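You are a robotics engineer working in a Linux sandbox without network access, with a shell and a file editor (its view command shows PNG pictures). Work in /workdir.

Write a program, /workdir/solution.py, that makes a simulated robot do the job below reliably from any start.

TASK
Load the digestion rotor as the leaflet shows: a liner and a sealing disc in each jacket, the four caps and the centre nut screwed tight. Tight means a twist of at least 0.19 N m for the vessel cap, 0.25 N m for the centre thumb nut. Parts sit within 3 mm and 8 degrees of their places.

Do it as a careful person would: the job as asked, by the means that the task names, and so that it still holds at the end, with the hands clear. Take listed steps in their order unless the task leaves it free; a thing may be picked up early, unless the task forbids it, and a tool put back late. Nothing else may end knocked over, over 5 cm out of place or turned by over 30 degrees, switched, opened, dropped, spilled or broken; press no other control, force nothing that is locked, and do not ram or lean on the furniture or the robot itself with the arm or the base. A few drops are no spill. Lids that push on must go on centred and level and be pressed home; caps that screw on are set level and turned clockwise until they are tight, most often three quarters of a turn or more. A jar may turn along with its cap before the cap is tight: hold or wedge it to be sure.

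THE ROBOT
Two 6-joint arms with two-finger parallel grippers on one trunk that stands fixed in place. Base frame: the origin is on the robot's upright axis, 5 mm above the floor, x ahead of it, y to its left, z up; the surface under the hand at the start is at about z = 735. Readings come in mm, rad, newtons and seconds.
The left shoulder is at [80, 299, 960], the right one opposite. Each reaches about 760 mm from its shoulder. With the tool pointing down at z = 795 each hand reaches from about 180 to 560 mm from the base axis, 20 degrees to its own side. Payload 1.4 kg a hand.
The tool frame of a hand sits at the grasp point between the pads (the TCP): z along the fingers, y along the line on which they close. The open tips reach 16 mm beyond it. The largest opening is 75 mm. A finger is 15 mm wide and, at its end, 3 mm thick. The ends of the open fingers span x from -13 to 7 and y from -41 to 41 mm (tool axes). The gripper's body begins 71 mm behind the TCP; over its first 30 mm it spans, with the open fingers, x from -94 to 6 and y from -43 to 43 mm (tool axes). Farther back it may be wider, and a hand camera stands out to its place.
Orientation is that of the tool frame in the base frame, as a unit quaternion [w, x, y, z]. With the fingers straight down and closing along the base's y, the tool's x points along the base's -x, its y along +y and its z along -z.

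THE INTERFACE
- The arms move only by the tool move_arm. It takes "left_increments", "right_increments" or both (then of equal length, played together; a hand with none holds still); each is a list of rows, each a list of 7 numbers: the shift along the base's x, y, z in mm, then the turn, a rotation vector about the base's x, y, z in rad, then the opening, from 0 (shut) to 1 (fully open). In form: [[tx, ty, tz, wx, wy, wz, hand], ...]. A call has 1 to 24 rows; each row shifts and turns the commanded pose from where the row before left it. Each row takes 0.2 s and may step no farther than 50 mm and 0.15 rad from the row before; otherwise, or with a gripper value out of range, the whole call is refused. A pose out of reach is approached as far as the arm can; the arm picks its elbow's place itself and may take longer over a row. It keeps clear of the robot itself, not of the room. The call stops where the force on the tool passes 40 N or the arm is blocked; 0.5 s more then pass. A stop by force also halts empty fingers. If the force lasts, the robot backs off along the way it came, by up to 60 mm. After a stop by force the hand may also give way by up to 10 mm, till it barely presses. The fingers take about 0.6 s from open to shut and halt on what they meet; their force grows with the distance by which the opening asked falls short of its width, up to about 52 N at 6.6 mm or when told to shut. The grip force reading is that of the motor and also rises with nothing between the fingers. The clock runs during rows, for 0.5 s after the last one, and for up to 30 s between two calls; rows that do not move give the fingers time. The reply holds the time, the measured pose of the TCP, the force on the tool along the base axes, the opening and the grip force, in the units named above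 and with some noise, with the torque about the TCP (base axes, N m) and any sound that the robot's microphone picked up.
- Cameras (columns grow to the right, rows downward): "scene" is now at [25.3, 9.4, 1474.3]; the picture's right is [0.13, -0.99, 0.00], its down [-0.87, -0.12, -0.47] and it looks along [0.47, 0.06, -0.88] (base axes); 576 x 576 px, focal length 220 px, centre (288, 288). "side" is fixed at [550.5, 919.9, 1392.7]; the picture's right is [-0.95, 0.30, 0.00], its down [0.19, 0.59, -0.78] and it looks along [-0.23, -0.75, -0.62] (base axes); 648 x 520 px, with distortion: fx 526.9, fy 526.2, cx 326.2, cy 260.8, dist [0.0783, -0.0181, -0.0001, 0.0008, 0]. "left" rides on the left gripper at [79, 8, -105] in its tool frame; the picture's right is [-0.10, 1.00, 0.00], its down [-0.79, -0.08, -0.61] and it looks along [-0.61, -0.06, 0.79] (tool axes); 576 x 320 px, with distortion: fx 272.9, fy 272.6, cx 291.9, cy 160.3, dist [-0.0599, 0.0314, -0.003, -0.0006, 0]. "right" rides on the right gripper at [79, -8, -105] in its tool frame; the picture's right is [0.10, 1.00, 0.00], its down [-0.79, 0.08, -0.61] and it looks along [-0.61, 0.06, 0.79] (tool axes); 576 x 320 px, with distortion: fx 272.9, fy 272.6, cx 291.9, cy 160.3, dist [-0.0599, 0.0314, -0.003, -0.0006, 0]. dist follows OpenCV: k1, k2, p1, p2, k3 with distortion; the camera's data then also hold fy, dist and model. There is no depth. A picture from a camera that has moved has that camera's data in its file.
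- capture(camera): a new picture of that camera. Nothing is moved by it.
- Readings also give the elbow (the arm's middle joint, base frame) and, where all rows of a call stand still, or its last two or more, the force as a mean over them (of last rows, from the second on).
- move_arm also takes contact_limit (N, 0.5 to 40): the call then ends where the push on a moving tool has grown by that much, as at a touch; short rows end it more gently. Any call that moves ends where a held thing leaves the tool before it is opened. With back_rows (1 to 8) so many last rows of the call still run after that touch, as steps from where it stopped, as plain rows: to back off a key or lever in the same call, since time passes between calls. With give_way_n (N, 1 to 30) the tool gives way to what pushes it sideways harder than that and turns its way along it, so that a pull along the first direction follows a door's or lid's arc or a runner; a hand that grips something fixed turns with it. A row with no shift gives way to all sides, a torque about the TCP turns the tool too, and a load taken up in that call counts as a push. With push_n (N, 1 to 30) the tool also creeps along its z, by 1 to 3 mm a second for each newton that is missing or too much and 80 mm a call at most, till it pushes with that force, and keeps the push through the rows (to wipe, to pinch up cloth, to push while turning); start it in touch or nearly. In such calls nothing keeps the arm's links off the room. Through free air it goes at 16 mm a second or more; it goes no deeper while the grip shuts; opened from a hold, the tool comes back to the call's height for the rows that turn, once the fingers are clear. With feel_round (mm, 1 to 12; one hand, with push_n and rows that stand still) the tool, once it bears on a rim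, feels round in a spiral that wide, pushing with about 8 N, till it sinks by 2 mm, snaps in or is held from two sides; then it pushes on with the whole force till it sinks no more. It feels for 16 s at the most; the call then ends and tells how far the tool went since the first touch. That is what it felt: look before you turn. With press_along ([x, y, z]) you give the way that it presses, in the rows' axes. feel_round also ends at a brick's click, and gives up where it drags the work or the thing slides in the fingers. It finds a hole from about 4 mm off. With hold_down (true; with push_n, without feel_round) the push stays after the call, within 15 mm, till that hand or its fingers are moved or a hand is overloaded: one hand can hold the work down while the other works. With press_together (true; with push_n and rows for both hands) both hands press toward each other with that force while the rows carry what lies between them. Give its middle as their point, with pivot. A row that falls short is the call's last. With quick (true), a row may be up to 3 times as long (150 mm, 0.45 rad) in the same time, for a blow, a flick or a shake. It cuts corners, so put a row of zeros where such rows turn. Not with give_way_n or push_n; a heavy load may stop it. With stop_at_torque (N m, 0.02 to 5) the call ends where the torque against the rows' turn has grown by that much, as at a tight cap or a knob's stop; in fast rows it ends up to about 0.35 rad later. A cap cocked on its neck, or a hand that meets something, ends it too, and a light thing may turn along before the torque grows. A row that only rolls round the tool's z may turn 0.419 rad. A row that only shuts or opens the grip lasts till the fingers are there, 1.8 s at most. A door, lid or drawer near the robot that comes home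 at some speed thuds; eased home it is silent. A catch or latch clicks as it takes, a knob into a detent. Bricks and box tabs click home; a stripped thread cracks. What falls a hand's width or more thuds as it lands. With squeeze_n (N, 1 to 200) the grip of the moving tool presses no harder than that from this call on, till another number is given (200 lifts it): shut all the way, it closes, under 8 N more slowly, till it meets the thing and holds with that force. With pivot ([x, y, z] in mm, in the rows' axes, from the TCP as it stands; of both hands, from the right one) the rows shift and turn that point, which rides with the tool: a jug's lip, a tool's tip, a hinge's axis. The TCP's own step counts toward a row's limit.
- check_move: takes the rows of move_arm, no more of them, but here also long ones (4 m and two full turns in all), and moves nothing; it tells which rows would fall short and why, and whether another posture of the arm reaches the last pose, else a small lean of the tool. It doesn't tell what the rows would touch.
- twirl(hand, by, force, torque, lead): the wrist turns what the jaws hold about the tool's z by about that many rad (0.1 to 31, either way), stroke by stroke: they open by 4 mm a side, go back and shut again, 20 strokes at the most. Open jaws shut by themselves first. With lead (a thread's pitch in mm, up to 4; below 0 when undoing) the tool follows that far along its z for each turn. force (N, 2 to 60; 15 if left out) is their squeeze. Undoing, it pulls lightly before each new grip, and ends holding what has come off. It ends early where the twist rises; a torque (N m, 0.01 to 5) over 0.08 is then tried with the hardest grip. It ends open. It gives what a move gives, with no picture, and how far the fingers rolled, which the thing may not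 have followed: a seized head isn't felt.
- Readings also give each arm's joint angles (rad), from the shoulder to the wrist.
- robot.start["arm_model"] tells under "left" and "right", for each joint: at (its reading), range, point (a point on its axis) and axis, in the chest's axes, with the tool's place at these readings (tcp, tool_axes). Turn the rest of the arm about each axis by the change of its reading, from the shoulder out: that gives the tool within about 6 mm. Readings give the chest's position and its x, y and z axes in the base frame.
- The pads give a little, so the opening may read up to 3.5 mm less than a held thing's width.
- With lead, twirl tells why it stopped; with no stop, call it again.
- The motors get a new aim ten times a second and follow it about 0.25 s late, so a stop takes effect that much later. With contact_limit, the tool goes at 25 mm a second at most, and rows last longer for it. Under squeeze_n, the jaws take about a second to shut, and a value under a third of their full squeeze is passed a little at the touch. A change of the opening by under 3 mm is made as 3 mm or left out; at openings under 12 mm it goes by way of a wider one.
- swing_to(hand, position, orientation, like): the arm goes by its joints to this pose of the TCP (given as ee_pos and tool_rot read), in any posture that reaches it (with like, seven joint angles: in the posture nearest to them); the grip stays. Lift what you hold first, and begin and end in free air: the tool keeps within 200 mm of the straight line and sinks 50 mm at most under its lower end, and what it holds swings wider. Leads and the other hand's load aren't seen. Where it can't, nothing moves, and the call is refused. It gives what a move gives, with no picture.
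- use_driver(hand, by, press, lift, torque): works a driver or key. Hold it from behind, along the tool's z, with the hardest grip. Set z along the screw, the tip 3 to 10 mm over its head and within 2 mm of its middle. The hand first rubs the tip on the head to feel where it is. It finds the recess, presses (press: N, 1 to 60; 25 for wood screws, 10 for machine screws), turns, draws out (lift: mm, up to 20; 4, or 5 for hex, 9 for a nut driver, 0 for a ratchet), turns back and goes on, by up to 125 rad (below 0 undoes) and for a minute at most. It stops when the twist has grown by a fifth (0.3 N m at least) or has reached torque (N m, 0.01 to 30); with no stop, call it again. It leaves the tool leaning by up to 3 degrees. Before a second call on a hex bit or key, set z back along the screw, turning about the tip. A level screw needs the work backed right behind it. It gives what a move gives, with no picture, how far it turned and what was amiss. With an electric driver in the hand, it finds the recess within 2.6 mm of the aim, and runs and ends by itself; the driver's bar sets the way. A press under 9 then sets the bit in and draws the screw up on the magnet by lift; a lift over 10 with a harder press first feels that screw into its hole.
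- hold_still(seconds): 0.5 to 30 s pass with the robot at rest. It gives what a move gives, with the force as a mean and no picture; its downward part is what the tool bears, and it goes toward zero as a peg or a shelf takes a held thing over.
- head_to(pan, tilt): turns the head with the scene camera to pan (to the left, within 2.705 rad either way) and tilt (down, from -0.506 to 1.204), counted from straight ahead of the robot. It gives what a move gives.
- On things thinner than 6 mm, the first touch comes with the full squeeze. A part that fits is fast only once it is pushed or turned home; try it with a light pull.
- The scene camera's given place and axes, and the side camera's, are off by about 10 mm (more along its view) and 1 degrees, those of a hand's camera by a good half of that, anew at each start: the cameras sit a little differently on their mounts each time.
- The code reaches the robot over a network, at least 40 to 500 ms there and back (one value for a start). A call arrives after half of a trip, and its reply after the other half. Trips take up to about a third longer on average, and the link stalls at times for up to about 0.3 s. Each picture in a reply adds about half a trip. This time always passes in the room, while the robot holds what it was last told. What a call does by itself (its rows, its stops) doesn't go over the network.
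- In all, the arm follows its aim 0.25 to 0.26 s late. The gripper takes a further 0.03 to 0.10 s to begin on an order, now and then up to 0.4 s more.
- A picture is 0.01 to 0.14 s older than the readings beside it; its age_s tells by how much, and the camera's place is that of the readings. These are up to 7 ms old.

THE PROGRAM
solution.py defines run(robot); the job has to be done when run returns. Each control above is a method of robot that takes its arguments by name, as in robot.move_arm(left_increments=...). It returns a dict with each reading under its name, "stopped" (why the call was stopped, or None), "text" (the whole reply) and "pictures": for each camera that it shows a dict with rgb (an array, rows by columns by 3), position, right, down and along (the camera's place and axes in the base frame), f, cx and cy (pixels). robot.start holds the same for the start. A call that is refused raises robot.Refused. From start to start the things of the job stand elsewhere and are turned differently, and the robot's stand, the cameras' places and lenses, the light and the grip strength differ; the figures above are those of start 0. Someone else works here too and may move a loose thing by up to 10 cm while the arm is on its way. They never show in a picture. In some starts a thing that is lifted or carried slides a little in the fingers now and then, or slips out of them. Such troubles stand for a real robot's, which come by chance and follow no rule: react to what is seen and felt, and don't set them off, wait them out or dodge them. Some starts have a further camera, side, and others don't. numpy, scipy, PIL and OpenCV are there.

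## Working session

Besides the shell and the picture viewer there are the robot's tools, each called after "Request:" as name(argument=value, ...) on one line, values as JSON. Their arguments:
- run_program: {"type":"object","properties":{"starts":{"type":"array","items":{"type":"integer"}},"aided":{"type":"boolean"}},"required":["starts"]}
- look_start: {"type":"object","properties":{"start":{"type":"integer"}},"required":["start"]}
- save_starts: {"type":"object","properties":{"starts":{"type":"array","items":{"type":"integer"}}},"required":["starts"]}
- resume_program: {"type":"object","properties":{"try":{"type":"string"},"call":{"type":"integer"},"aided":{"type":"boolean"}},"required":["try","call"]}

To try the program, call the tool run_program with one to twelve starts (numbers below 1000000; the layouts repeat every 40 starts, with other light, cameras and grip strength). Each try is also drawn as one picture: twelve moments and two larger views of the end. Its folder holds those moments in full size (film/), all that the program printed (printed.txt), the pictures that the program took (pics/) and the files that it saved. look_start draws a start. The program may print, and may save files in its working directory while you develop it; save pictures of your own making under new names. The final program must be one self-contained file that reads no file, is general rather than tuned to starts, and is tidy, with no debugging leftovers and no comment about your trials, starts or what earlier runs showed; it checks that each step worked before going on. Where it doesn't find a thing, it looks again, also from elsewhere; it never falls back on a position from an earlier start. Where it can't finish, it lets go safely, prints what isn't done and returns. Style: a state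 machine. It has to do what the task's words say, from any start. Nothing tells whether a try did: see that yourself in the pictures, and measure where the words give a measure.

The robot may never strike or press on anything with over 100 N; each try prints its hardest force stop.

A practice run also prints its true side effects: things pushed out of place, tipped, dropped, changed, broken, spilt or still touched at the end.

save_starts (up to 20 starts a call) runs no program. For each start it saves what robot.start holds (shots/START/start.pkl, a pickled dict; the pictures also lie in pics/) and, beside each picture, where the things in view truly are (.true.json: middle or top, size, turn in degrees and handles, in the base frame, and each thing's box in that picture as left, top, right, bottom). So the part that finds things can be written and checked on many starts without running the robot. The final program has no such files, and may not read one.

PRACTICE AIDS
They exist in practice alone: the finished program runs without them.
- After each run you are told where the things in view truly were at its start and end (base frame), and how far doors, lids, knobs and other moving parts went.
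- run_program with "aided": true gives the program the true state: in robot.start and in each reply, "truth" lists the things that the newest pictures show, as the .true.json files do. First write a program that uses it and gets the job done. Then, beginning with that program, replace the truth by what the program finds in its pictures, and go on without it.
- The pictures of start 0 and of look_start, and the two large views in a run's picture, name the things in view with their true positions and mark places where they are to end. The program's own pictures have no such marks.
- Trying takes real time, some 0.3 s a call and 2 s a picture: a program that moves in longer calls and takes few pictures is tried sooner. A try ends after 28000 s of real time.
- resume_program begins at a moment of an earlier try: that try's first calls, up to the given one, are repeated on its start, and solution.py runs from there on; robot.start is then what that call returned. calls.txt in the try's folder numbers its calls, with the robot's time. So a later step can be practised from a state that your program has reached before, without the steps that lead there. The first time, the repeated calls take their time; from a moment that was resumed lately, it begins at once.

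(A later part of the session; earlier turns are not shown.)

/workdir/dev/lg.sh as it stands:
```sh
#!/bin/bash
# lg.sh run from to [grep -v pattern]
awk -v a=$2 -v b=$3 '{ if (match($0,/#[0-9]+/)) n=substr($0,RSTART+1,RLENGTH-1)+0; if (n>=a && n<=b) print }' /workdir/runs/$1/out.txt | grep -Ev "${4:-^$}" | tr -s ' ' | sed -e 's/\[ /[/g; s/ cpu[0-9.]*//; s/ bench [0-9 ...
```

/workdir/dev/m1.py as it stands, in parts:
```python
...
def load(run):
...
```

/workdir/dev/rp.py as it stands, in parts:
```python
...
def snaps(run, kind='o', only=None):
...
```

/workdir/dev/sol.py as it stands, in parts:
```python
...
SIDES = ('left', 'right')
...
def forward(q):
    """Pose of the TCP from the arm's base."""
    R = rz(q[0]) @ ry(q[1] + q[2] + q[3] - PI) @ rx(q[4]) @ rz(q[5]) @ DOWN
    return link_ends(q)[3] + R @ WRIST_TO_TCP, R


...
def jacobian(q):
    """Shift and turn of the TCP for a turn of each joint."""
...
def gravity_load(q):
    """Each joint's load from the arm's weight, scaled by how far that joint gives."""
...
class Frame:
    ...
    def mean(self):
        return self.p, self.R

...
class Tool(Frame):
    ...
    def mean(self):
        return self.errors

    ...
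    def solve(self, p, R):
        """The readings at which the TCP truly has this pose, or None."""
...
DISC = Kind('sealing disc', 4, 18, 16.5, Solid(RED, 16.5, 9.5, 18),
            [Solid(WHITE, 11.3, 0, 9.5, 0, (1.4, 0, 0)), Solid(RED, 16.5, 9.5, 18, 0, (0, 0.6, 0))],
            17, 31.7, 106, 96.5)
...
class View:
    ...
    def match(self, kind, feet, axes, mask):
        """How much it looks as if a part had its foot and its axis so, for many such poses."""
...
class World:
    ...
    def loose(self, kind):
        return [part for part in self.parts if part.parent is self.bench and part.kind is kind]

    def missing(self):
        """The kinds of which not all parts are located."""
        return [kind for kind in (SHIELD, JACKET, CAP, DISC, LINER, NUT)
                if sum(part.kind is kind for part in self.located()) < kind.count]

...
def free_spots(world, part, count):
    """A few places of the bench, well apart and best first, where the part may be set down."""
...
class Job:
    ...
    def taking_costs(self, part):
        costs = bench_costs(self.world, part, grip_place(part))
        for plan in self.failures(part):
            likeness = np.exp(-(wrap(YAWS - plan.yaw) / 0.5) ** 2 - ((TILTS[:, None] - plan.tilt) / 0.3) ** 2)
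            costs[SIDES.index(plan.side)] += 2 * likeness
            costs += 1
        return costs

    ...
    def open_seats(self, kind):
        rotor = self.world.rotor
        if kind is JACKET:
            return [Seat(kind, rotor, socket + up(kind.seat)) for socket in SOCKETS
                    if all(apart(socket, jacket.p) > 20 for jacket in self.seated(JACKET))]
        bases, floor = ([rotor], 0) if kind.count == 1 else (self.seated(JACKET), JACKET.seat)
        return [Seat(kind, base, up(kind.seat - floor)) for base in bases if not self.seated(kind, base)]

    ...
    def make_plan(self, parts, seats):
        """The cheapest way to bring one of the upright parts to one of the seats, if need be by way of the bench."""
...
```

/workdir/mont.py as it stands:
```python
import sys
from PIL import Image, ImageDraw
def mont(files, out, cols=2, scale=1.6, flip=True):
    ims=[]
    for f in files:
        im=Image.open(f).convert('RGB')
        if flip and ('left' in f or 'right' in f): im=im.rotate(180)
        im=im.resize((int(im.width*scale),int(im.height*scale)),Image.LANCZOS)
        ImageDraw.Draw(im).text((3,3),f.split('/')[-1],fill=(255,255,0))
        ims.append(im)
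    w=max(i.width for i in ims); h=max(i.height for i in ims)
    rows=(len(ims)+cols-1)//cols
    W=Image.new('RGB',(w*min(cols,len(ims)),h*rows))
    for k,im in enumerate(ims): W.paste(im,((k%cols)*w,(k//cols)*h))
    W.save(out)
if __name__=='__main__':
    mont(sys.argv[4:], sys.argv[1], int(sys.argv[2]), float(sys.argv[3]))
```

View /workdir/v/a.png

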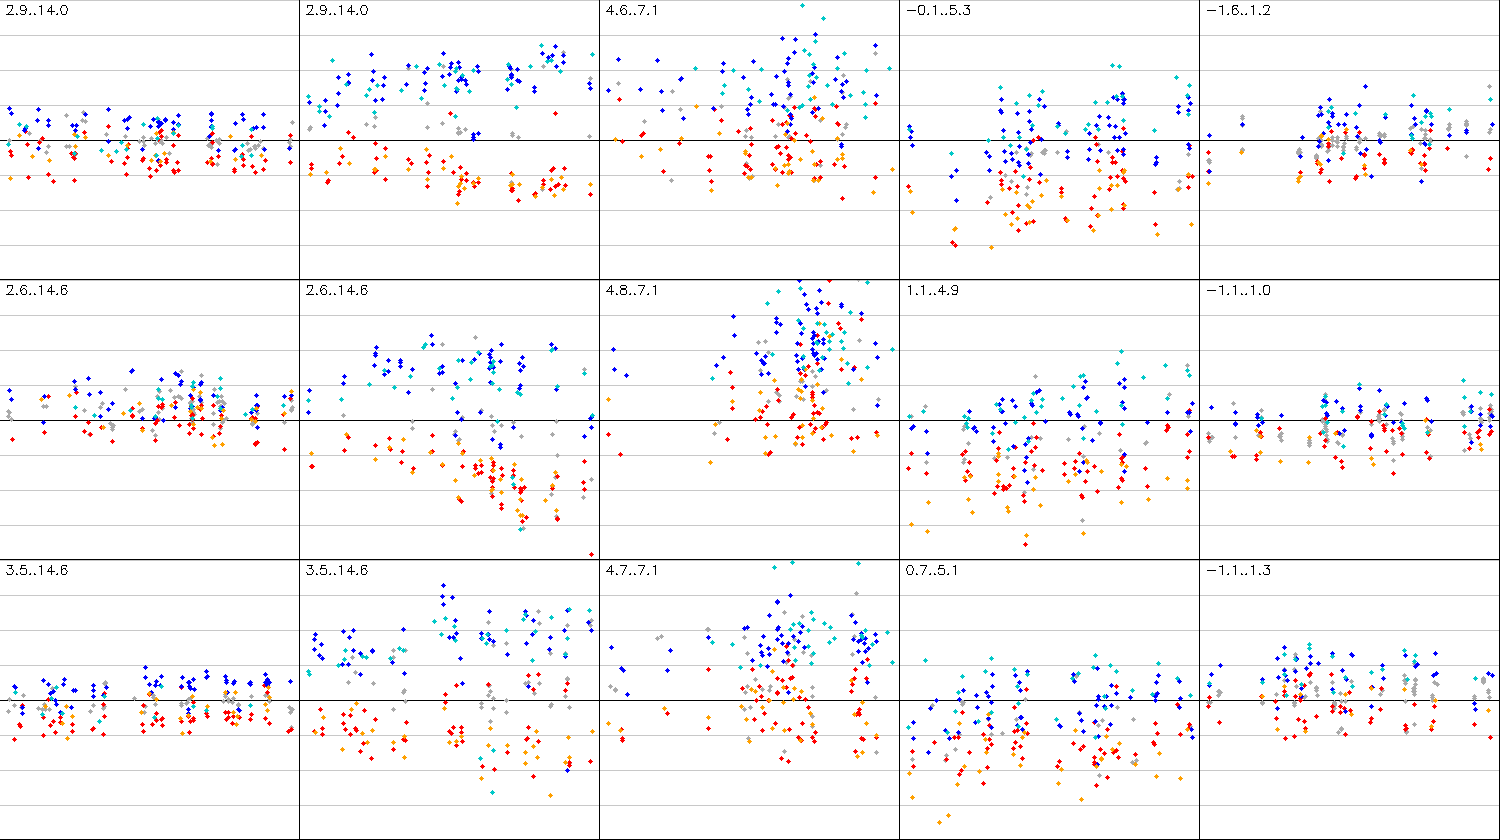

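```bash
cd /workdir/dev; cat > m2.py <<'E'
import re,sys,glob,numpy as np
for f in sorted(glob.glob('/workdir/runs/%s/out.txt'%sys.argv[1])):
    st=None; rows=[]; k=0
    for l in open(f):
        if l.startswith('=='): st=l.split()[4]; k=0
        m=re.match(r'\s+#(\d+) move (.) n(\d+) t(\d+) p \[(.*?)\] e \[(.*?)\]',l)
        if m:
            k+=1
            if st=='align' or st=='grasp' and (k==1 or m[3]=='1'): rows.append([int(m[4])]+[float(x) for x in m[6].split()])
    r=np.array(rows); print(f.split('/')[-2],*['%d:%s'%(t,np.sqrt((r[(r[:,0]//200*200==t),1:]**2).mean(0)).round(1)) for t in sorted(set(r[:,0]//200*200))])
E
python m2.py '020*'; cd ..; dev/lg.sh 020_start7 497 520 "look|truth"; dev/lg.sh 020_start7 580 596 "look|truth"; grep -A0 "^turned" runs/020_start7/out.txt | awk '{printf "%s/%s ", $2,$6}'
```

```text
020_start0 0:[0.9 1.5 2.3] 200:[1.4 1.4 2.2] 400:[1.1 1.  1.7] 600:[1.2 1.3 2.6] 800:[1.2 1.4 2.9] 1000:[4.3 1.7 4.5] 1200:[5.2 1.4 8.6]
020_start11 0:[1.4 1.4 3.8] 200:[1.2 1.1 2.7] 400:[1.1 1.  2.5] 600:[1.4 1.4 1.9] 800:[1.  0.9 2.5] 1000:[2.2 0.9 1. ] 1200:[1.1 0.9 2.8]
020_start22 0:[1.3 1.  2.2] 200:[1.1 1.  2.4] 400:[2.2 1.8 1.3]
020_start7 0:[1.2 1.4 3.2] 200:[1.3 1.5 2.4] 400:[1.3 1.7 1.6] 600:[1.3 2.2 3.2] 800:[2.7 1.6 2. ] 1000:[1.7 2.  2.9] 1200:[1.2 0.9 1.2] 1400:[1.2 1.  1.4] 1600:[1.1 1.  1.2] 1800:[1.1 0.7 1.4]
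 #497 move r n4 t847 p [462.8 -33.2 905.7] e [-0.2 -2. -2.5] [-2 -4 17 -13 -3 2] F [-3 -3 1] Tz 0.02 gap 47.9
 #498 move r n1 t848 p [464.5 -32.8 906.3] e [1.7 -1.5 -1.4] [-3 6 -5 1 -3 4] F [-8 -7 -3] Tz -0.06 gap 47.9
 held [3.4 -0. -0.7] lean 0.3 sup 0.93
== #499 t848 w1088 insert cap 7 [458.8 -41.1 862.7] right cost 1.1 tilt 0.40 yaw 0.00 
 #500 move r n7 t851 p [466. -35.8 890.1] e [1.7 -3.2 -1.1] [-5 2 0 0 -6 4] F [-2 0 2] Tz -0.04 gap 47.9
 #501 move r n3 t852 p [467.3 -33.9 883.9] e [2.2 -0.1 5.2] [-3 -6 -8 4 0 4] F [-8 -5 2] Tz -0.01 gap 47.9
== #501 t852 w1096 release cap 7 [460.4 -40.6 840.2] right cost 1.1 tilt 0.40 yaw 0.00 
 #502 move r n2 t853 p [467.5 -34. 884.8] e [2.4 -0.2 6.1] [-3 -7 -11 6 0 7] F [-3 -2 -1] Tz 0.0 gap 57.8
 #503 move r n4 t855 p [469.8 -32.9 916.6] e [2.1 1.4 1.3] [1 -1 -1 -10 -2 1] F [-1 1 -3] Tz 0.01 gap 57.8
 SEATED cap True 0.5 -1.2 2.3 lean 3.8 sup 0.98
== #504 t855 w1101 screw cap 7 [458.4 -40.8 838.1] right cost 1.1 tilt 0.40 yaw 0.00 
stroke right 0.2 4.974188368183839 6.67588438887831
 #505 move r n6 t858 p [467.9 -36.1 908. ] e [4.3 -2.3 1.8] [-3 8 -22 8 -16 4] F [-6 -4 -2] Tz 0.02 gap 57.8
 #507 move r n5 t860 p [464.2 -31.5 879.6] e [1.6 -0.4 1.6] [0 10 -25 17 -5 2] F [5 2 1] Tz 0.05 gap 57.8
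 #508 move r n3 t861 p [465.3 -33.7 878.5] e [1.7 -1.5 0.1] [-4 0 0 -2 0 6] F [10 7 1] Tz -0.05 gap 57.8 quick=True
 #510 move r n1 t863 p [461.4 -32.8 879.6] e [0. -1.9 -0.2] [-4 3 -5 9 1 3] F [10 8 0] Tz 0.05 gap 57.8
 #511 move r n2 t865 p [461.8 -34.1 878.6] e [0.4 -3.3 -1.3] [-6 5 -4 8 2 5] F [-2 0 0] Tz -0.02 gap 47.9
 #512 move r n8 t867 p [462.3 -32.5 877.3] e [0.8 -0.7 0.1] [-3 17 -31 24 2 1] F [-13 -9 0] Tz 0.07 gap 47.9 quick=True stop_at_torque=0.24
turned 1.70 of 18.85 stops 0
 #513 move r n2 t868 p [465.3 -30.6 883.7] e [3.8 1.2 6.5] [-2 22 -67 43 0 0] F [-5 -4 -2] Tz 0.03 gap 58.1
 #514 move r n6 t870 p [462.8 -33.1 878.7] e [0.4 -0.9 -0.1] [-1 2 -4 3 -1 6] F [13 9 1] Tz -0.12 gap 58.1 quick=True
 #516 move r n1 t872 p [462.2 -31.4 878.5] e [1. -0.8 -1.1] [-1 6 -6 3 -4 2] F [4 2 -1] Tz 0.0 gap 58.1
 #517 move r n2 t873 p [463.1 -32.7 877.9] e [1.8 -2.1 -1.6] [-4 6 -4 1 -3 2] F [0 0 0] Tz 0.01 gap 47.9
 #518 move r n8 t876 p [464.4 -32.6 879.3] e [3. -1.1 2.4] [-4 18 -42 29 -5 -1] F [-1 0 -1] Tz 0.06 gap 47.9 quick=True stop_at_torque=0.24
turned 3.41 of 18.85 stops 0
 #519 move r n2 t877 p [464.8 -33.3 880.7] e [3.3 -1.8 3.9] [-4 21 -54 39 -7 -1] F [-2 -1 -2] Tz -0.01 gap 57.8
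 #520 move r n6 t879 p [461.5 -32.9 878.3] e [-0.5 -0.9 0.1] [-1 -4 6 -2 4 8] F [1 0 -1] Tz -0.11 gap 57.8 quick=True
 #580 move r n24 t994 p [463.2 -34.2 871.7] e [2. -3. 1.9] [-3 -10 12 -144 5 774] F [-5 -3 1] Tz 0.17 gap 47.9 quick=False stop_at_torque=0.24
 #581 move r n19 t999 p [461.8 -33.7 871. ] e [0.5 -2.5 1.2] [-5 22 -46 39 -2 23] F [-6 -4 -1] Tz 0.22 gap 47.9 quick=False stop_at_torque=0.24
turned 22.06 of 18.85 stops 0
 #582 move r n2 t1000 p [462.6 -34.1 874.6] e [1.4 -2.9 4.7] [-5 28 -70 58 -7 25] F [-7 -4 -2] Tz 0.01 gap 57.8
 #583 move r n6 t1002 p [462.1 -31.6 874. ] e [0.4 0.1 1.7] [-1 2 -10 8 3 3] F [6 4 0] Tz -0.09 gap 57.8 quick=True
 #585 move r n2 t1005 p [463.1 -32.9 873.7] e [1.4 -1.3 1.4] [-4 3 -11 8 1 5] F [1 0 1] Tz -0.05 gap 47.9
 #586 move r n24 t1008 p [462.2 -33.1 873.4] e [1.1 -1.9 4.1] [11 -33 49 -260 107 1496] F [1 1 0] Tz 0.04 gap 47.9 quick=False stop_at_torque=0.24
 | stopped in row 8 (right hand): the torque grew by the amount asked; the commanded pose is now the measured one
turned 22.27 of 18.85 stops 1
 #587 move r n2 t1010 p [462.3 -33.3 873.3] e [0. -0.2 -0.1] [0 1 -1 1 0 0] F [-1 0 0] Tz -0.01 gap 57.8
 #588 move r n3 t1011 p [464.4 -32.5 871.5] e [3. -0.8 0.3] [-4 12 -23 13 -4 -13] F [-8 -7 -2] Tz 0.06 gap 57.8 quick=True
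 #590 move r n1 t1013 p [458.5 -33.6 865.8] e [-3.8 -0.5 -5.4] [2 -2 25 -12 3 0] F [12 9 0] Tz 0.0 gap 57.8
 #591 move r n1 t1014 p [460.2 -35.6 868.1] e [-1.9 -2.4 -2.2] [-2 -3 14 -2 1 0] F [-11 -7 -2] Tz -0.02 gap 57.8
 #592 move r n2 t1015 p [459.8 -33.5 868.1] e [-2.2 -0.3 -2.2] [1 -4 17 -7 3 -2] F [2 2 1] Tz 0.01 gap 47.9
 #593 move r n22 t1017 p [459.5 -32.9 868. ] e [-1.8 -1.5 -0.9] [1 -22 45 -171 17 822] F [1 0 -1] Tz 0.05 gap 47.9 quick=False stop_at_torque=0.24
 | stopped in row 4 (right hand): the torque grew by the amount asked; the commanded pose is now the measured one
turned 22.31 of 18.85 stops 2
 #594 move r n2 t1018 p [459.6 -33.1 867.9] e [0.1 -0.2 -0.1] [0 0 0 0 0 -2] F [0 0 0] Tz 0.06 gap 57.8
 #595 move r n5 t1020 p [459.7 -33.2 896.7] e [0.1 0.3 -1.2] [0 0 4 -5 0 -4] F [-8 -6 -2] Tz 0.01 gap 57.8
 SEATED cap True 0.3 0.3 -0.7 lean 1.4 sup 0.81
== #596 t1020 w1429 choose
3.01/0 / 6.01/0 / 9.01/0 / 12.00/0 / 15.01/0 / 18.00/0 / 18.75/1 / 18.79/2 / 2.35/0 / 4.70/0 / 7.06/0 / 9.42/0 / 11.77/0 / 14.12/0 / 16.48/0 / 18.80/0 / 19.01/1 / 19.02/2 / 1.70/0 / 3.41/0 / 5.10/0 / 6.80/0 / 8.50/0 / 10.20/0 / 11.90/0 / 13.59/0 / 15.29/0 / 16.99/0 / 18.68/0 / 20.38/0 / 22.06/0 / 22.27/1 / 22.31/2 
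```

```bash
cd /workdir/dev; cat > m3.py <<'E'
from m1 import *
data=[load(r)[s] for r in ('021_start7','021_start1','021_start2') for s in SIDES]
for D in data:
    for m in D: m['J']=jacobian(m['path'][-1]); m['Ji']=np.linalg.inv(m['J']); m['g']=gravity_load(m['q']); m['R']=forward(m['q'])[1]
def kf(wp=.8,wr=.002,wj=.0015,dp=.05,dr=.0001,sag=.0004,slope=.0003,lag=.05,show=False,tool=False):
    ll=0; cnt=0; E=[]
    for D in data:
        x=np.r_[np.zeros(6),np.array([4,5,4,5,6,5.5])*1e-3,np.array([0,.9,.5,.5,.5,0])*1e-3,np.zeros(6),np.zeros(6)]
        P=np.diag(np.r_[[2]*3,[.005]*3,[.002]*6,[slope]*6,[sag]*6,[lag]*6]**2); Q=np.diag(np.r_[[dp]*3,[dr]*3,np.zeros(24)]**2)
        for m in D:
            c=m['path'][-1]; v=c-m['path'][-2]; mv=m['q']-m['q0']; h=np.sign(mv); ok=abs(mv)>.002; long=len(m['path'])>8
            if long: ok&=(abs(v)>.002); h=np.sign(v)
            Ji=m['Ji']; g=m['g']; B=Ji.copy()
            if tool: B[:,3:]=B[:,3:]@m['R']
            H=np.hstack([B,np.diag(-h),np.diag(-h*abs(g)),np.diag(g),np.diag(-v*(len(m['path'])>2))])
            N=Ji@np.diag([wp**2]*3+[wr**2]*3)@Ji.T+np.diag(wj**2+(.2*v)**2*long)
            P=P+Q; r=(m['q']-c-H@x)
            if not ok.any(): continue
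            if not long: E.append(m['J'][:3]@(r*ok))
            H=H[ok]; r=r[ok]; S_=H@P@H.T+N[np.ix_(ok,ok)]; K=P@H.T@np.linalg.inv(S_)
            if not long: ll+=r@np.linalg.solve(S_,r)+np.linalg.slogdet(S_*1e6)[1]; cnt+=ok.sum()
            x=x+K@r; P=P-K@H@P
        if show: print(x[:3],(x[3:]*1e3).round(1))
    return round(ll/cnt,3),np.std(E,0).round(2).tolist()
print(kf(show=True))
for k,vs in dict(wp=(.3,.5,1.1),wr=(.001,.003),wj=(.0008,.0025),dp=(0,.15,.3),dr=(0,.0005),sag=(0,.001),slope=(0,),lag=(0,),tool=(1,)).items():
    for v in vs: print(k,v,kf(**{k:v}))
E
python m3.py
```

```text
[ 1.6  0.9 -0.4] [ -2.2   1.6  -3.    3.8   6.6   4.1   6.    4.7   3.3   0.    0.7   0.6   0.1   0.4   0.    0.   -0.1   0.5   0.5   0.5   0.   59.4 246.1  30.7 135.6 143.3  76.7]
[-1.  -0.5 -3. ] [ -1.7  -0.4  -0.5   3.7   6.7   4.2   6.4   4.6   2.9   0.    0.9   0.7   0.2   0.5   0.    0.    0.2   0.2   0.4   1.1   0.  106.5  23.7  60.  150.6 136.7  93.4]
[-2.8  2.4 -2.3] [ -0.1  -0.5  -0.8   2.6   5.5   4.7   5.6   3.8   3.    0.    0.8   0.7   0.3   0.4   0.    0.    0.1   0.2   0.7   1.    0.  119.6 161.3 100.1 173.8 143.5 110.8]
[ 1.5 -1.7 -3.1] [  0.1   2.    2.9   3.5   5.3   6.7   5.9   4.    3.    0.    0.9   0.2   0.5   0.5   0.    0.    0.1   0.3   0.4   0.5   0.  103.3 120.5 -20.9 157.   59.4  75.8]
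[-0.2 -1.5 -0.1] [  2.9   2.1   2.4   3.5   6.1   5.4   5.8   5.3   3.2   0.    0.8   0.5   0.2   0.7   0.    0.   -0.1   0.6  -0.4  -0.1   0.   88.6 181.1  50.3 128.5 142.1  88.2]
[ 0.2 -0.1 -2.4] [  1.2  -2.2   2.4   3.7   3.9   3.9   5.3   5.2   4.4   0.    0.9   0.9   0.3   0.5   0.    0.    0.2   0.3   0.4  -0.4   0.   54.7 350.9  31.2 115.8 111.1 108. ]
(np.float64(4.109), [1.16, 1.26, 2.14])
wp 0.3 (np.float64(4.671), [1.15, 1.26, 2.14])
wp 0.5 (np.float64(4.32), [1.15, 1.26, 2.14])
wp 1.1 (np.float64(4.099), [1.17, 1.26, 2.14])
wr 0.001 (np.float64(4.309), [1.16, 1.26, 2.13])
wr 0.003 (np.float64(4.09), [1.16, 1.26, 2.14])
wj 0.0008 (np.float64(4.566), [1.16, 1.26, 2.14])
wj 0.0025 (np.float64(3.943), [1.16, 1.26, 2.14])
dp 0 (np.float64(4.246), [1.25, 1.31, 2.21])
dp 0.15 (np.float64(4.09), [1.14, 1.26, 2.14])
dp 0.3 (np.float64(4.1), [1.15, 1.28, 2.17])
dr 0 (np.float64(4.136), [1.17, 1.26, 2.14])
dr 0.0005 (np.float64(4.094), [1.15, 1.26, 2.14])
sag 0 (np.float64(4.186), [1.17, 1.28, 2.14])
sag 0.001 (np.float64(4.107), [1.16, 1.26, 2.14])
slope 0 (np.float64(4.111), [1.16, 1.26, 2.13])
lag 0 (np.float64(4.282), [1.21, 1.27, 2.18])
tool 1 (np.float64(4.097), [1.16, 1.27, 2.14])
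```

```bash
cd /workdir; grep -h -A1 "^friction" runs/01[789]*/out.txt runs/020*/out.txt | grep array | tr -s ' ' | sed 's/array//g' | awk '{printf "%s %s %s | %s %s %s ;; ", $1,$2,$3,$7,$8,$9}'; echo; grep -E "found" runs/020_start22/out.txt | cut -c1-700 | tr -s ' '; dev/lg.sh 020_start22 273 275;  dev/lg.sh 020_start22 120 123 "move|truth"; dev/lg.sh 020_start0 362 365 "move|truth"; dev/lg.sh 020_start11 262 272 "move|truth"
```

```text
[([ 6.5, 13.4, | 1. ]), ([ ;; [([ 5.8, 18.9, | 6.8]), ([ 6. ;; [([ 5.6, 13.2, | 5.1]), ([ 2.9, ;; [([ 4. , | 7.6, 2.2]), ([ ;; [([ 4.5, 12.3, | 7.6]), ([4.7, 9.8, ;; [([ 5. , | 10. , 4.6]), ;; [([ 5.3, 18. | 7. , 4.4]), ;; [([ 6.5, 19.9, | 2.7]), ([ 3.7, ;; [([ 5.3, 19.3, | 5.9]), ([ 4. ;; [([ 5.6, 17.8, | 6.9, 5.1]), ([ ;; [([ 5.8, 23.5, | 7.3]), ([22.7, 27.8, ;; [([ 6.1, 20.8, | 7.3]), ([ 3.8, ;; [([ 4.5, 17.1, | , 6.4]), ([ ;; [([ 4.3, 15.9, | , 4.7]), ([ ;; 
 found shield[ 477. -286. 0.] s0.99 lean0 jacket[452. 206. 0.] s0.98 lean0 jacket[335. 73. 0.] s0.98 lean0 jacket[482. 440. -0.] s0.91 lean0 jacket[641. 142. -0.] s0.84 lean0 cap[ 244. -475. -0.] s1.00 lean0 cap[ 274. -239. -0.] s0.99 lean0 cap[ 328. -395. -0.] s1.00 lean0 cap[ 584. -110. -0.] s1.00 lean0 sealing disc[ 215. -295. -0.] s1.00 lean0 sealing disc[312. -18. -0.] s0.99 lean0 sealing disc[446. 106. -0.] s0.99 lean0 sealing disc[366. 130. -0.] s0.99 lean0 liner[469. 299. -0.] s1.00 lean0 liner[636. -50. -0.] s1.00 lean0 liner[387. 232. -0.] s1.00 lean0 liner[304. 199. -0.] s0.98 lean0 centre nut[ 266. -127. -0.] s1.00 lean0 missing [] cpu0.6
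 found missing [] cpu0.0
 found sealing disc[441. 97. -0.] s1.00 lean0 missing [] cpu0.1
 #273 look right rotor [438.1 -52.5] -1.840 r76 j89 j87 j87 c100 !j[39. -39.]
 SEATED disc True -0.1 -0.6 0.3 lean 0.4 sup 0.96
== #273 t444 w515 choose
 #274 look scene rotor [438.1 -52.2] -1.840 r84 j83 c99 c100 n99
 truth [399.0, -75.0, 848.0] [9.2 4.7 -1.5] yaw -69.0 3.1 tilt 0
== #274 t444 w519 finish sealing disc 10 [389.8 -79.7 840.5] right cost 1.0 tilt 0.40 yaw 0.65 
 #275 move r n20 t452 p [229.2 -514. 1062.2] e [-0.4 -0.3 3.5] [1 -6 -7 2 -2 12] F [0 2 -3] Tz 0.0 gap 41.2
== #275 t452 w523 report sealing disc 10 [389.8 -79.7 840.5] right cost 1.0 tilt 0.40 yaw 0.65 
Not done: 1 x sealing disc not in place, 4 x cap not in place, 1 x shield not in place, 1 x centre nut not in place
friction
[array([4.5, 17.1, 7.6, 6.4, 6. , 6.4]), array([5.6, 16. , 12.3, 13.4, 8.2, 4.5])]
errors
[[-8.1 8.8 8.4 -13.5 -31.8 -69.2]
 [0. 0.8 -0.2 2.2 4.6 0. ]
 [-1.5 -0.7 -0.2 -0.2 -0.1 -0.7]
 [-0.1 0.1 -0. -0.3 0.1 -0.1]]
[[-15.6 12.3 -12.5 87.2 3.1 56.1]
 [0. 0.5 0.9 5.8 5.2 0. ]
 [-1.5 -1.2 -0.9 -1. -0.5 -0.2]
 [0.5 0.2 0.1 -1.4 0.6 0.8]]
 #122 look right rotor [438.3 -51.1] -1.839 r68 j81 j93 j73 d63 l84 l60 !d[442. 97.] GONE d
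 SEATED jacket True -0.1 0.5 -0.9 lean 1.5 sup 0.84
== #122 t203 w233 choose
 #123 look scene rotor [438.6 -51.2] -1.839 r83 s98 j72 j83 j93 c99 c100 d99 d99 l99 l91 l100 l99 n99
== #123 t203 w234 search jacket 1 [465.9 -99.1 757.2] right cost 0.7 tilt 0.70 yaw 1.54 
 #364 look left rotor [431.5 64.8] -1.659 r74 s94 j84 j85 j95 c100 !j[39. -39.]
 SEATED disc True -0.2 0.6 0.1 lean 0.6 sup 0.95
== #364 t592 w671 choose
 #365 look scene rotor [431.5 64.6] -1.659 s98 c100 c99 c99 n100 !c[669. -65.] GONE c
== #365 t592 w672 search sealing disc 11 [388.9 29.1 833.4] left cost 0.3 tilt 0.60 yaw 0.13 
 #264 look right rotor [575.1 -23.1] -1.748 r77 j97 j96 j86 !j[39. 39.]
 SEATED disc True -0.3 -1.0 0.1 lean 1.5 sup 1.00
== #264 t373 w446 choose
 #265 look scene rotor [575.3 -23.3] -1.747 r84 s95 j94 j86 j98 j83 d100 n100
== #265 t373 w447 search sealing disc 12 [606.8 -68.4 845.3] right cost 0.5 tilt 0.70 yaw 0.79 
 #268 look scene rotor [575.2 -23.3] -1.745 r88 s96 j95 j90 j99 j86 c99 c100 c100 c99 d100 n100
 found sealing disc[753. 198. -0.] s0.98 lean0 missing []
== #268 t380 w452 choose
 #269 look scene rotor [575.2 -23.3] -1.744 r87 s97 j95 j88 j99 j84 c99 c99 c100 c99 d100 d97 n100
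== #269 t380 w454 approach sealing disc 10 [476.3 279.9 748.4] left cost 1.0 tilt 0.50 yaw 0.00 
 #271 look left rotor [575.1 -23.5] -1.750 r80 j79 !d[476. 280.] !d[753. 198.] GONE d
 found missing ['sealing disc']
== #271 t385 w458 choose
 #272 look scene rotor [575.2 -23.4] -1.748 r87 s97 j96 j86 j99 j87 c99 c99 c100 c99 d97 n100
== #272 t385 w459 search sealing disc 10 [476.3 279.9 -0.3] left cost 1.0 tilt 0.50 yaw 0.00 
```

```bash
cd /workdir; dev/lg.sh 020_start0 653 660; dev/lg.sh 020_start0 671 726 "move|truth|choose"|cut -c1-150;  dev/lg.sh 020_start0 717 719 "look|found"
```

```text
 #653 look scene rotor [429.5 64.1] -1.692 r72 s97 j75 j66 n100
 truth [470.0, 25.0, 839.0] [6.4 4.4 -3.9] yaw -68.0 7.2 tilt 0
== #653 t1135 w1540 approach cap 8 [666.3 -65.3 737.2] right cost 1.8 tilt 0.70 yaw 0.39 
 #654 move l n24 t1142 p [237.4 512. 1066. ] e [7.8 -1.7 7.3] [-27 4 -31 7 0 -10] F [5 3 4] Tz 0.0 gap 58.0
 #655 move l n1 t1143 p [232.2 513.4 1066.2] e [2.5 -0.3 7.5] [-12 -5 -24 9 7 -2] F [1 1 1] Tz -0.12 gap 58.0
 #656 move r n24 t1149 p [680.3 -154.1 869.9] e [11.6 -94.6 44. ] [-147 -112 32 111 10 20] F [-18 -4 -1] Tz 0.01 gap 67.8
 #657 move r n4 t1151 p [677.8 -59.3 832.8] e [9.1 0.2 6.9] [-8 81 -181 82 20 22] F [-9 -4 0] Tz 0.01 gap 67.8
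 #658 look right rotor [429.5 64.1] -1.693 c95
== #658 t1151 w1550 grasp cap 8 [672.8 -70.1 737.2] right cost 1.8 tilt 0.70 yaw 0.39 
 #659 move r n6 t1153 p [677.6 -65.1 778.8] e [1.9 -1.2 -5.4] [-6 38 -59 26 17 16] F [12 5 -1] Tz 0.01 gap 67.8
 #660 look right rotor [429.5 64.1] -1.693 c98
 #671 look scene rotor [429.4 64.2] -1.686 r78 s96 j97 j74 j95 j69
== #671 t1167 w1565 approach cap 8 [664.9 -65.2 737.3] right cost 3.6 tilt 0.80 yaw 0.92 
 | right hand out of reach, approached as far as the arm can: row 1 (row 1: the arm is stretched; short by 10.0 mm and 0.035 rad)
 #673 look right rotor [429.4 64.2] -1.686
 found cap[672. -64. -0.] s0.99 lean0 missing []
 #674 look scene rotor [429.5 64.3] -1.684 r78 s97 j97 j74 j95 j69
== #674 t1170 w1568 approach cap 8 [672.2 -63.8 737.4] right cost 6.8 tilt 0.80 yaw 0.00 
 | right hand out of reach, approached as far as the arm can: row 1 (row 1: the arm is stretched; short by 4.0 mm and 0.105 rad)
 #676 look right rotor [429.5 64.3] -1.684
 found missing ['cap']
 #677 look scene rotor [429.6 64.3] -1.684 r78 s97 j97 j75 j95 j69
== #677 t1172 w1571 search cap 8 [672.2 -63.8 -0. ] right cost 6.8 tilt 0.80 yaw 0.00 
 | right hand out of reach, approached as far as the arm can: row 1 (row 1: the arm is stretched; short by 19.0 mm and 0.035 rad)
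 #680 look scene rotor [429.6 64.3] -1.683 r77 s98 j95 j74 j94 j70 n100
 found missing ['cap']
 | right hand out of reach, approached as far as the arm can: row 4 (row 4: the arm is stretched; short by 16.0 mm and 0.017 rad)
 #683 look right rotor [429.6 64.3] -1.683
 found cap[677. -69. 0.] s0.74 lean0 missing []
 #684 look scene rotor [429.6 64.3] -1.682 r78 s96 j97 j75 j95 j70
== #684 t1180 w1581 approach cap 8 [676.7 -69.2 737.5] right cost 8.1 tilt 0.80 yaw 0.79 
 | right hand out of reach, approached as far as the arm can: row 1 (row 1: the arm is stretched; short by 36.0 mm and 0.087 rad)
 #686 look right rotor [429.6 64.3] -1.682
 found cap[675. -69. 0.] s0.99 lean0 missing []
 #687 look scene rotor [429.7 64.3] -1.682 r78 s93 j97 j75 j94 j69
== #687 t1185 w1589 approach cap 8 [674.8 -69.2 737.5] right cost 10.9 tilt 0.80 yaw 0.00 
 | right hand out of reach, approached as far as the arm can: row 1 (row 1: the arm is stretched; short by 3.0 mm and 0.105 rad)
 #689 look right rotor [429.7 64.3] -1.682
 found cap[674. -69. 0.] s1.00 lean0 missing []
 #690 look scene rotor [429.9 64.3] -1.682 r78 s93 j97 j75 j95 j70
== #690 t1190 w1595 approach cap 8 [674.1 -68.8 737.5] right cost 12.1 tilt 0.80 yaw 0.79 
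 | right hand out of reach, approached as far as the arm can: row 1 (row 1: the arm is stretched; short by 18.0 mm and 0.017 rad)
 #692 look right rotor [429.9 64.3] -1.682
 found missing ['cap']
 #693 look scene rotor [429.9 64.3] -1.682 r78 s94 j97 j75 j95 j69
== #693 t1195 w1600 search cap 8 [674.2 -68.8 0. ] right cost 12.1 tilt 0.80 yaw 0.79 
 | right hand out of reach, approached as far as the arm can: row 1 (row 1: the arm is stretched; short by 5.0 mm and 0.122 rad)
 #696 look scene rotor [429.9 64.2] -1.685 r73 s100 j74 j94
 found missing ['cap']
 | right hand out of reach, approached as far as the arm can: row 8 (row 8: the arm is stretched; short by 41.0 mm and 0.035 rad)
 #698 look right rotor [429.9 64.2] -1.685
 found missing ['cap']
 | right hand out of reach, approached as far as the arm can: row 1 (row 1: the arm is stretched; short by 45.0 mm and 0.122 rad)
 #700 look right rotor [429.9 64.2] -1.685
 found missing ['cap']
 | right hand out of reach, approached as far as the arm can: row 1 (row 1: the arm is stretched; short by 44.0 mm and 0.087 rad)
 #702 look right rotor [429.9 64.2] -1.685
 found missing ['cap']
 | right hand out of reach, approached as far as the arm can: row 1 (row 1: the arm is stretched; short by 43.0 mm and 0.07 rad)
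 #705 look right rotor [430.3 64.3] -1.686 j59
 found missing ['cap']
 | right hand out of reach, approached as far as the arm can: row 3 (row 3: the arm is stretched; short by 13.0 mm and 0.035 rad)
 #708 look right rotor [430.3 64.3] -1.686 !j[39. 39.]
 found missing ['cap']
 | right hand out of reach, approached as far as the arm can: row 3 (row 3: the arm is stretched; short by 37.0 mm and 0.087 rad)
 #710 look right rotor [430.3 64.3] -1.686
 found missing ['cap']
 | right hand out of reach, approached as far as the arm can: row 1 (row 1: the arm is stretched; short by 44.0 mm and 0.035 rad)
 #712 look right rotor [430.3 64.3] -1.686
 found cap[697. 89. 24.] s0.69 lean90 missing []
 | right hand out of reach, approached as far as the arm can: row 1 (row 1: the arm is stretched; short by 43.0 mm and 0.052 rad)
 #716 look left rotor [430.3 64.3] -1.686 !c[697. 89.] GONE c
 | stops so far: 1, the hardest at 51 N
 | stopped in row 6 (right hand): the force on the tool passed its limit at 51 N (the readings are from after the stop); the commanded pose is now the
== #719 t1244 w1701 recover cap 8 [696.9 89. 24.3] right cost 12.1 tilt 0.80 yaw 0.79 
 | stops so far: 1, the hardest at 51 N
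 | stops so far: 1, the hardest at 51 N
 #722 look scene rotor [430.3 64.3] -1.686
== #722 t1248 w1710 search cap 8 [696.9 89. 24.3] right cost 12.1 tilt 0.80 yaw 0.79 
 | stops so far: 1, the hardest at 51 N
 #724 look scene rotor [423.8 60.6] -1.861 r68 s99 j91 j53 j97 j54 n100
 found cap[669. -65. -0.] s1.00 lean0 missing []
 #725 look scene rotor [423.6 60.5] -1.861 r67 s98 j91 j55 j97 j50 c99 n100
== #725 t1253 w1721 approach cap 8 [669.4 -65.5 737.3] left cost 14.9 tilt 1.00 yaw -0.52 
 | stops so far: 1, the hardest at 51 N
 #717 move l n24 t1241 p [234.9 514.1 1060.9] e [5.2 0.4 2.3] [-17 0 -7 -10 3 -10] F [2 1 1] Tz -0.08 gap 75.0
 #718 move l n1 t1242 p [230.2 513.9 1060.5] e [0.6 0.1 1.8] [-5 -12 6 -11 2 -10] F [2 3 1] Tz -0.03 gap 75.0
 #719 move r n24 t1244 p [339.1 -36.2 819.4] e [-228. 224.2 -76.1] [852 -211 718 -95 -654 -1479] F [1 0 1] Tz 0.02 gap 74.8
 | stops so far: 1, the hardest at 51 N
 | stopped in row 6 (right hand): the force on the tool passed its limit at 51 N (the readings are from after the stop); the commanded pose is now the measured one
A move did not go through: stopped in row 6 (right hand): the force on the tool passed its limit at 51 N (the readings are from after the stop); the commanded pose is now the measured one
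== #719 t1244 w1701 recover cap 8 [696.9 89. 24.3] right cost 12.1 tilt 0.80 yaw 0.79 
```

```bash
cd /workdir; W=300 dev/lg.sh 020_start0 661 672 "look|truth|choose"; grep -c "out of reach" runs/02*/out.txt; dev/lg.sh 020_start0 628 651 "look|truth|choose" | tail -22 | cut -c1-140
```

```text
 #661 move r n1 t1155 p [675.2 -62.6 781.5] e [1.4 -0.1 -2.5] [-2 22 -35 16 7 15] F [1 0 -2] Tz 0.06 gap 67.8
 #662 move r n1 t1156 p [680.3 -65. 789.3] e [6.3 -2.6 5.3] [-9 24 -62 26 9 10] F [-12 -4 0] Tz -0.01 gap 67.8
 #663 move r n2 t1158 p [687.8 -64.2 799.7] e [14. -1.8 15.7] [-12 43 -127 43 12 15] F [3 2 0] Tz 0.01 gap 0.0
 #664 move r n2 t1159 p [694.4 -64.7 808.4] e [20.5 -2.3 24.4] [-16 72 -209 73 13 22] F [-3 -1 1] Tz -0.04 gap 67.8
== #665 t1159 w1558 approach cap 8 [671.4 -69. 737.2] right cost 2.6 tilt 0.80 yaw -0.13 
 #666 move r n6 t1162 p [679.4 -60.6 827.5] e [7.2 -0.4 3.3] [-4 39 -82 24 -3 14] F [-8 -5 -2] Tz 0.06 gap 67.8
== #667 t1162 w1560 grasp cap 8 [670.6 -67.2 737.3] right cost 2.6 tilt 0.80 yaw -0.13 
 #668 move r n6 t1165 p [677.7 -54.5 788.3] e [6.9 2.3 6.2] [0 30 -74 24 -1 14] F [-2 -1 2] Tz 0.01 gap 67.8
 #670 move r n5 t1167 p [687.4 -50. 863.5] e [9.7 4.5 33.1] [0 64 -231 112 0 4] F [-3 -1 2] Tz -0.02 gap 67.8
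== #671 t1167 w1565 approach cap 8 [664.9 -65.2 737.3] right cost 3.6 tilt 0.80 yaw 0.92 
 #672 move r n11 t1170 p [687.6 -52.4 854.2] e [19.3 11. 28.8] [151 156 -401 164 -795 -814] F [0 0 -3] Tz -0.07 gap 67.8
 | right hand out of reach, approached as far as the arm can: row 1 (row 1: the arm is stretched; short by 10.0 mm and 0.035 rad)
runs/020_start0/out.txt:16
runs/020_start11/out.txt:0
runs/020_start22/out.txt:0
runs/020_start7/out.txt:0
runs/021_start1/out.txt:0
runs/021_start2/out.txt:0
runs/021_start7/out.txt:0
 #632 move l n2 t1092 p [466.8 17. 864.5] e [-2.2 -1.7 -1.4] [-5 -2 10 -7 -1 8] F [-4 1 0] Tz 0.01 gap 58.0
 #633 move l n8 t1094 p [469.4 17.2 867. ] e [-0.6 -0.1 -0.1] [-1 1 -2 4 0 2] F [2 -1 0] Tz -0.07 gap 58.0 quick=True
 #635 move l n2 t1097 p [468.7 14.9 870.3] e [-1.3 -2.4 3.1] [-5 2 -16 15 0 2] F [-4 2 0] Tz -0.04 gap 48.1
 #636 move l n11 t1101 p [465.8 18. 868. ] e [-3.1 -0.8 2.9] [-4 -10 7 3 -1 11] F [-11 8 -1] Tz 0.06 gap 48.1 quick=True stop_at_torque=0.24
turned 17.77 of 18.85 stops 0
 #637 move l n2 t1103 p [466.5 17.9 868.9] e [-2.6 -0.8 3.9] [-4 -10 3 6 1 13] F [2 -1 2] Tz 0.03 gap 58.2
 #638 move l n8 t1105 p [468.8 16.8 866.5] e [-1.2 -0.5 0.2] [-2 7 -14 15 0 2] F [3 -4 1] Tz -0.06 gap 58.2 quick=True
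 #640 move l n1 t1107 p [469.4 18.9 863.9] e [-2.1 0.6 -2.7] [-1 5 1 5 0 1] F [11 -8 0] Tz -0.01 gap 58.2
 #641 move l n1 t1108 p [468.5 16.5 865.3] e [-2.9 -1.8 -1.4] [-6 2 1 4 -1 2] F [4 -3 -1] Tz -0.01 gap 58.2
 #642 move l n2 t1110 p [466.7 16.6 863. ] e [-4.7 -1.7 -3.6] [-8 3 9 2 -1 2] F [0 1 0] Tz -0.03 gap 47.7
 #643 move l n24 t1121 p [467.1 18.4 864.7] e [-2.1 -0.3 0.6] [16 -28 55 -175 176 1236] F [-2 2 -1] Tz 0.33 gap 47.7 quick=True stop_at_torq
 #644 move l n24 t1125 p [468.1 18.6 864.1] e [-1.1 -0.2 -0. ] [11 -16 36 -155 139 1018] F [-1 0 0] Tz 0.1 gap 47.7 quick=True stop_at_torqu
 | stopped in row 9 (left hand): the torque grew by the amount asked; the commanded pose is now the measured one
turned 18.96 of 18.85 stops 1
 #645 move l n2 t1126 p [468. 18.5 864.1] e [-0.1 -0.1 -0. ] [0 0 0 0 -1 -5] F [0 0 0] Tz 0.09 gap 57.5
 #646 move l n1 t1127 p [468.9 18.3 863. ] e [-0.1 0.6 -2.7] [1 1 9 -7 -5 -17] F [-2 1 -1] Tz -0.04 gap 57.5 quick=True
 #648 move l n2 t1130 p [467.4 17.2 863. ] e [-1.6 -0.5 -2.7] [-2 1 9 -5 -7 -21] F [-4 3 0] Tz 0.01 gap 47.9
 #649 move l n24 t1131 p [467.5 16.7 862.8] e [-1.4 -1.5 -1.6] [13 -22 53 -176 139 1066] F [2 -2 0] Tz 0.12 gap 47.9 quick=False stop_at_tor
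 | stopped in row 4 (left hand): the torque grew by the amount asked; the commanded pose is now the measured one
turned 19.00 of 18.85 stops 2
 #650 move l n2 t1133 p [467.6 16.3 862.6] e [0.1 -0.3 -0.2] [-1 1 0 -1 0 -3] F [0 0 0] Tz 0.13 gap 58.0
 #651 move l n5 t1135 p [466.1 18.1 887.5] e [-1.6 1.7 -5.1] [-1 2 17 -6 1 -13] F [-10 8 -2] Tz 0.05 gap 58.0
```

```bash
cd /workdir/dev; python - <<'E'
from rp import *
n,j,e=[x for x in snaps('020_start22','s',[274])][-1]
W=j.world; print([(t.kind.name,t.p.round()) for t in W.parts if t.parent is W.bench], W.missing())
d=W.loose(DISC)
if d:
    c=j.taking_costs(d[0]); print(c.min(2))
    print(j.make_plan(d,j.open_seats(DISC))[:1], free_spots(W,d[0],5))
E
cd ..; python mont.py v/a.png 2 0.75 runs/020_start11/v0271.jpg $(ls runs/020_start0/v01{1,2}[0-9].jpg | sed -n '2p;4p;6p'); dev/lg.sh 020_start11 272 280 "move" | cut -c1-120; dev/lg.sh 020_start0 111 128 "look|== " | cut -c1-120
```

```text
[('shield', array([ 464., -292.,   -0.])), ('cap', array([ 228., -476.,   -0.])), ('cap', array([ 263., -242.,    0.])), ('cap', array([ 313., -399.,   -0.])), ('cap', array([ 573., -120.,   -0.])), ('sealing disc', array([ 203., -296.,   -0.])), ('centre nut', array([ 257., -131.,   -0.]))] []
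[[inf inf inf inf inf inf inf inf inf inf inf inf]
 [inf inf inf inf inf inf inf inf inf inf inf inf]]
(np.float64(inf),) [array([280.,  30., 744.]), array([355., 105., 744.]), array([265., 120., 744.]), array([445., 135., 744.]), array([355., 195., 744.])]
 #272 look scene rotor [575.2 -23.4] -1.748 r87 s97 j96 j86 j99 j87 c99 c99 c100 c99 d97 n100
== #272 t385 w459 search sealing disc 10 [476.3 279.9 -0.3] left cost 1.0 tilt 0.50 yaw 0.00 
 #274 look scene rotor [575.3 -23.4] -1.747 r87 s96 j95 j88 j99 j85 c99 c99 c100 c99 d94 n100
 found sealing disc[422. 284. -0.] s1.00 lean0 missing []
== #274 t390 w463 choose
 #275 look scene rotor [575.2 -23.4] -1.745 r87 s97 j95 j88 j99 j87 c99 c99 c100 c99 d100 d97 n100
 truth [425.0, 284.0, 759.0] [3.2 -0.4 1.3] yaw 25.0 24.9 tilt 0
== #275 t390 w465 approach sealing disc 10 [421.8 284.4 748.7] left cost 1.3 tilt 0.50 yaw -0.92 
 #277 look left rotor [575. -23.5] -1.744 r76 d83 !d[754. 198.]
 truth [425.0, 284.0, 759.0] [1.8 -0.7 1.3] yaw 25.0 24.9 tilt 0
== #277 t396 w469 grasp sealing disc 10 [423.2 284.7 748.7] left cost 1.3 tilt 0.50 yaw -0.92 
 #279 look left rotor [575.1 -23.5] -1.744 r88 d63 !d[754. 198.]
 truth [425.0, 284.0, 759.0] [2.1 -0.7 1.3] yaw 25.0 -28.5 tilt 0
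 #111 move l n6 t203 p [672.9 88.8 856.1] e [-3.7 1. -12.9] [-1 2 38 -19 0 -3] F [-5 3 -5] Tz 0.03 gap 36.8
 #112 move l n21 t208 p [379.5 28.9 876.5] e [-3.4 2.8 -5.5] [-3 4 4 17 3 -1] F [0 -1 2] Tz -0.03 gap 36.8
 held [5.8 0.3 2. ] lean 2.8 sup 0.77
 truth [391.0, 38.0, 823.0] [6. 2.9 -0.8] yaw -153.0 2.5 tilt 3
 REL jacket 1.2 0.6 -0.3 1.0
 #114 move l n4 t210 p [379.9 29.2 860.7] e [-2.6 3.6 -5. ] [1 2 2 20 0 -4] F [0 -3 -1] Tz 0.09 gap 36.8
 #115 move l n1 t211 p [381.2 26.5 864. ] e [-1.6 1.2 -3. ] [-1 3 -1 13 1 1] F [-1 0 -4] Tz -0.03 gap 36.8
 held [5.8 0.3 1.9] lean 0.7 sup 0.76
 truth [391.0, 33.0, 809.0] [5. 2.3 -0.5] yaw -153.0 2.3 tilt 1
 REL jacket -0.3 0.0 -0.1 1.0
 #117 move l n1 t213 p [382.2 27.4 865.3] e [-0.6 0.6 -1.3] [0 1 -1 7 -2 -2] F [1 -2 -4] Tz -0.04 gap 36.8
 #118 move l n1 t214 p [382.4 27.6 864.9] e [0. 1.2 -1.7] [3 2 -1 5 -4 -4] F [0 -2 0] Tz 0.08 gap 36.8
 held [5.7 0.3 2. ] lean 0.3 sup 0.78
 truth [392.0, 33.0, 811.0] [4.4 1.7 -0.5] yaw -153.0 2.1 tilt 1
 REL jacket -1.1 -0.4 -0.1 1.0
 #120 move l n7 t217 p [381.5 26.4 856.6] e [-0.2 -0.2 7. ] [-3 -22 9 -6 6 -4] F [-4 4 9] Tz -0.14 gap 36.5
 #121 move l n3 t219 p [381. 27.4 869.9] e [-0.9 1.2 -0.6] [1 -3 2 7 -2 -2] F [0 0 -5] Tz -0.02 gap 36.5
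 held [5.6 0.2 2. ] lean 0.5 sup 0.77
 truth [392.0, 34.0, 815.0] [4.6 2.7 -1.1] yaw -152.0 2.7 tilt 1
 REL jacket -1.2 -0.2 -0.8 1.0
 #123 move l n2 t221 p [380.9 26.3 863.3] e [-0.1 1.2 -1.5] [2 2 -1 6 0 -1] F [-1 2 3] Tz -0.07 gap 36.5
 #124 move l n1 t222 p [382.2 25.9 865.9] e [1.1 1. -0.1] [3 1 -1 -1 1 -5] F [3 -2 -5] Tz 0.01 gap 36.5
 held [5.6 0.2 2. ] lean 0.3 sup 0.75
 truth [393.0, 33.0, 811.0] [4.5 2.2 -1. ] yaw -152.0 2.5 tilt 1
 REL jacket -1.4 -0.3 -0.8 1.0
 #126 move l n1 t224 p [379.9 28.2 862.7] e [-1.4 2.7 -3.3] [1 3 7 0 2 -2] F [3 -2 0] Tz -0.08 gap 36.5
 #127 move l n1 t225 p [380.2 28.4 862.7] e [-1.2 2.9 -3.1] [2 2 5 4 2 -2] F [-2 3 -3] Tz 0.04 gap 36.5
 held [5.7 0.2 1.9] lean 0.8 sup 0.73
 truth [391.0, 36.0, 809.0] [5.4 2.6 -0.3] yaw -152.0 2.3 tilt 1
 REL jacket -0.8 -0.2 0.0 1.0
```

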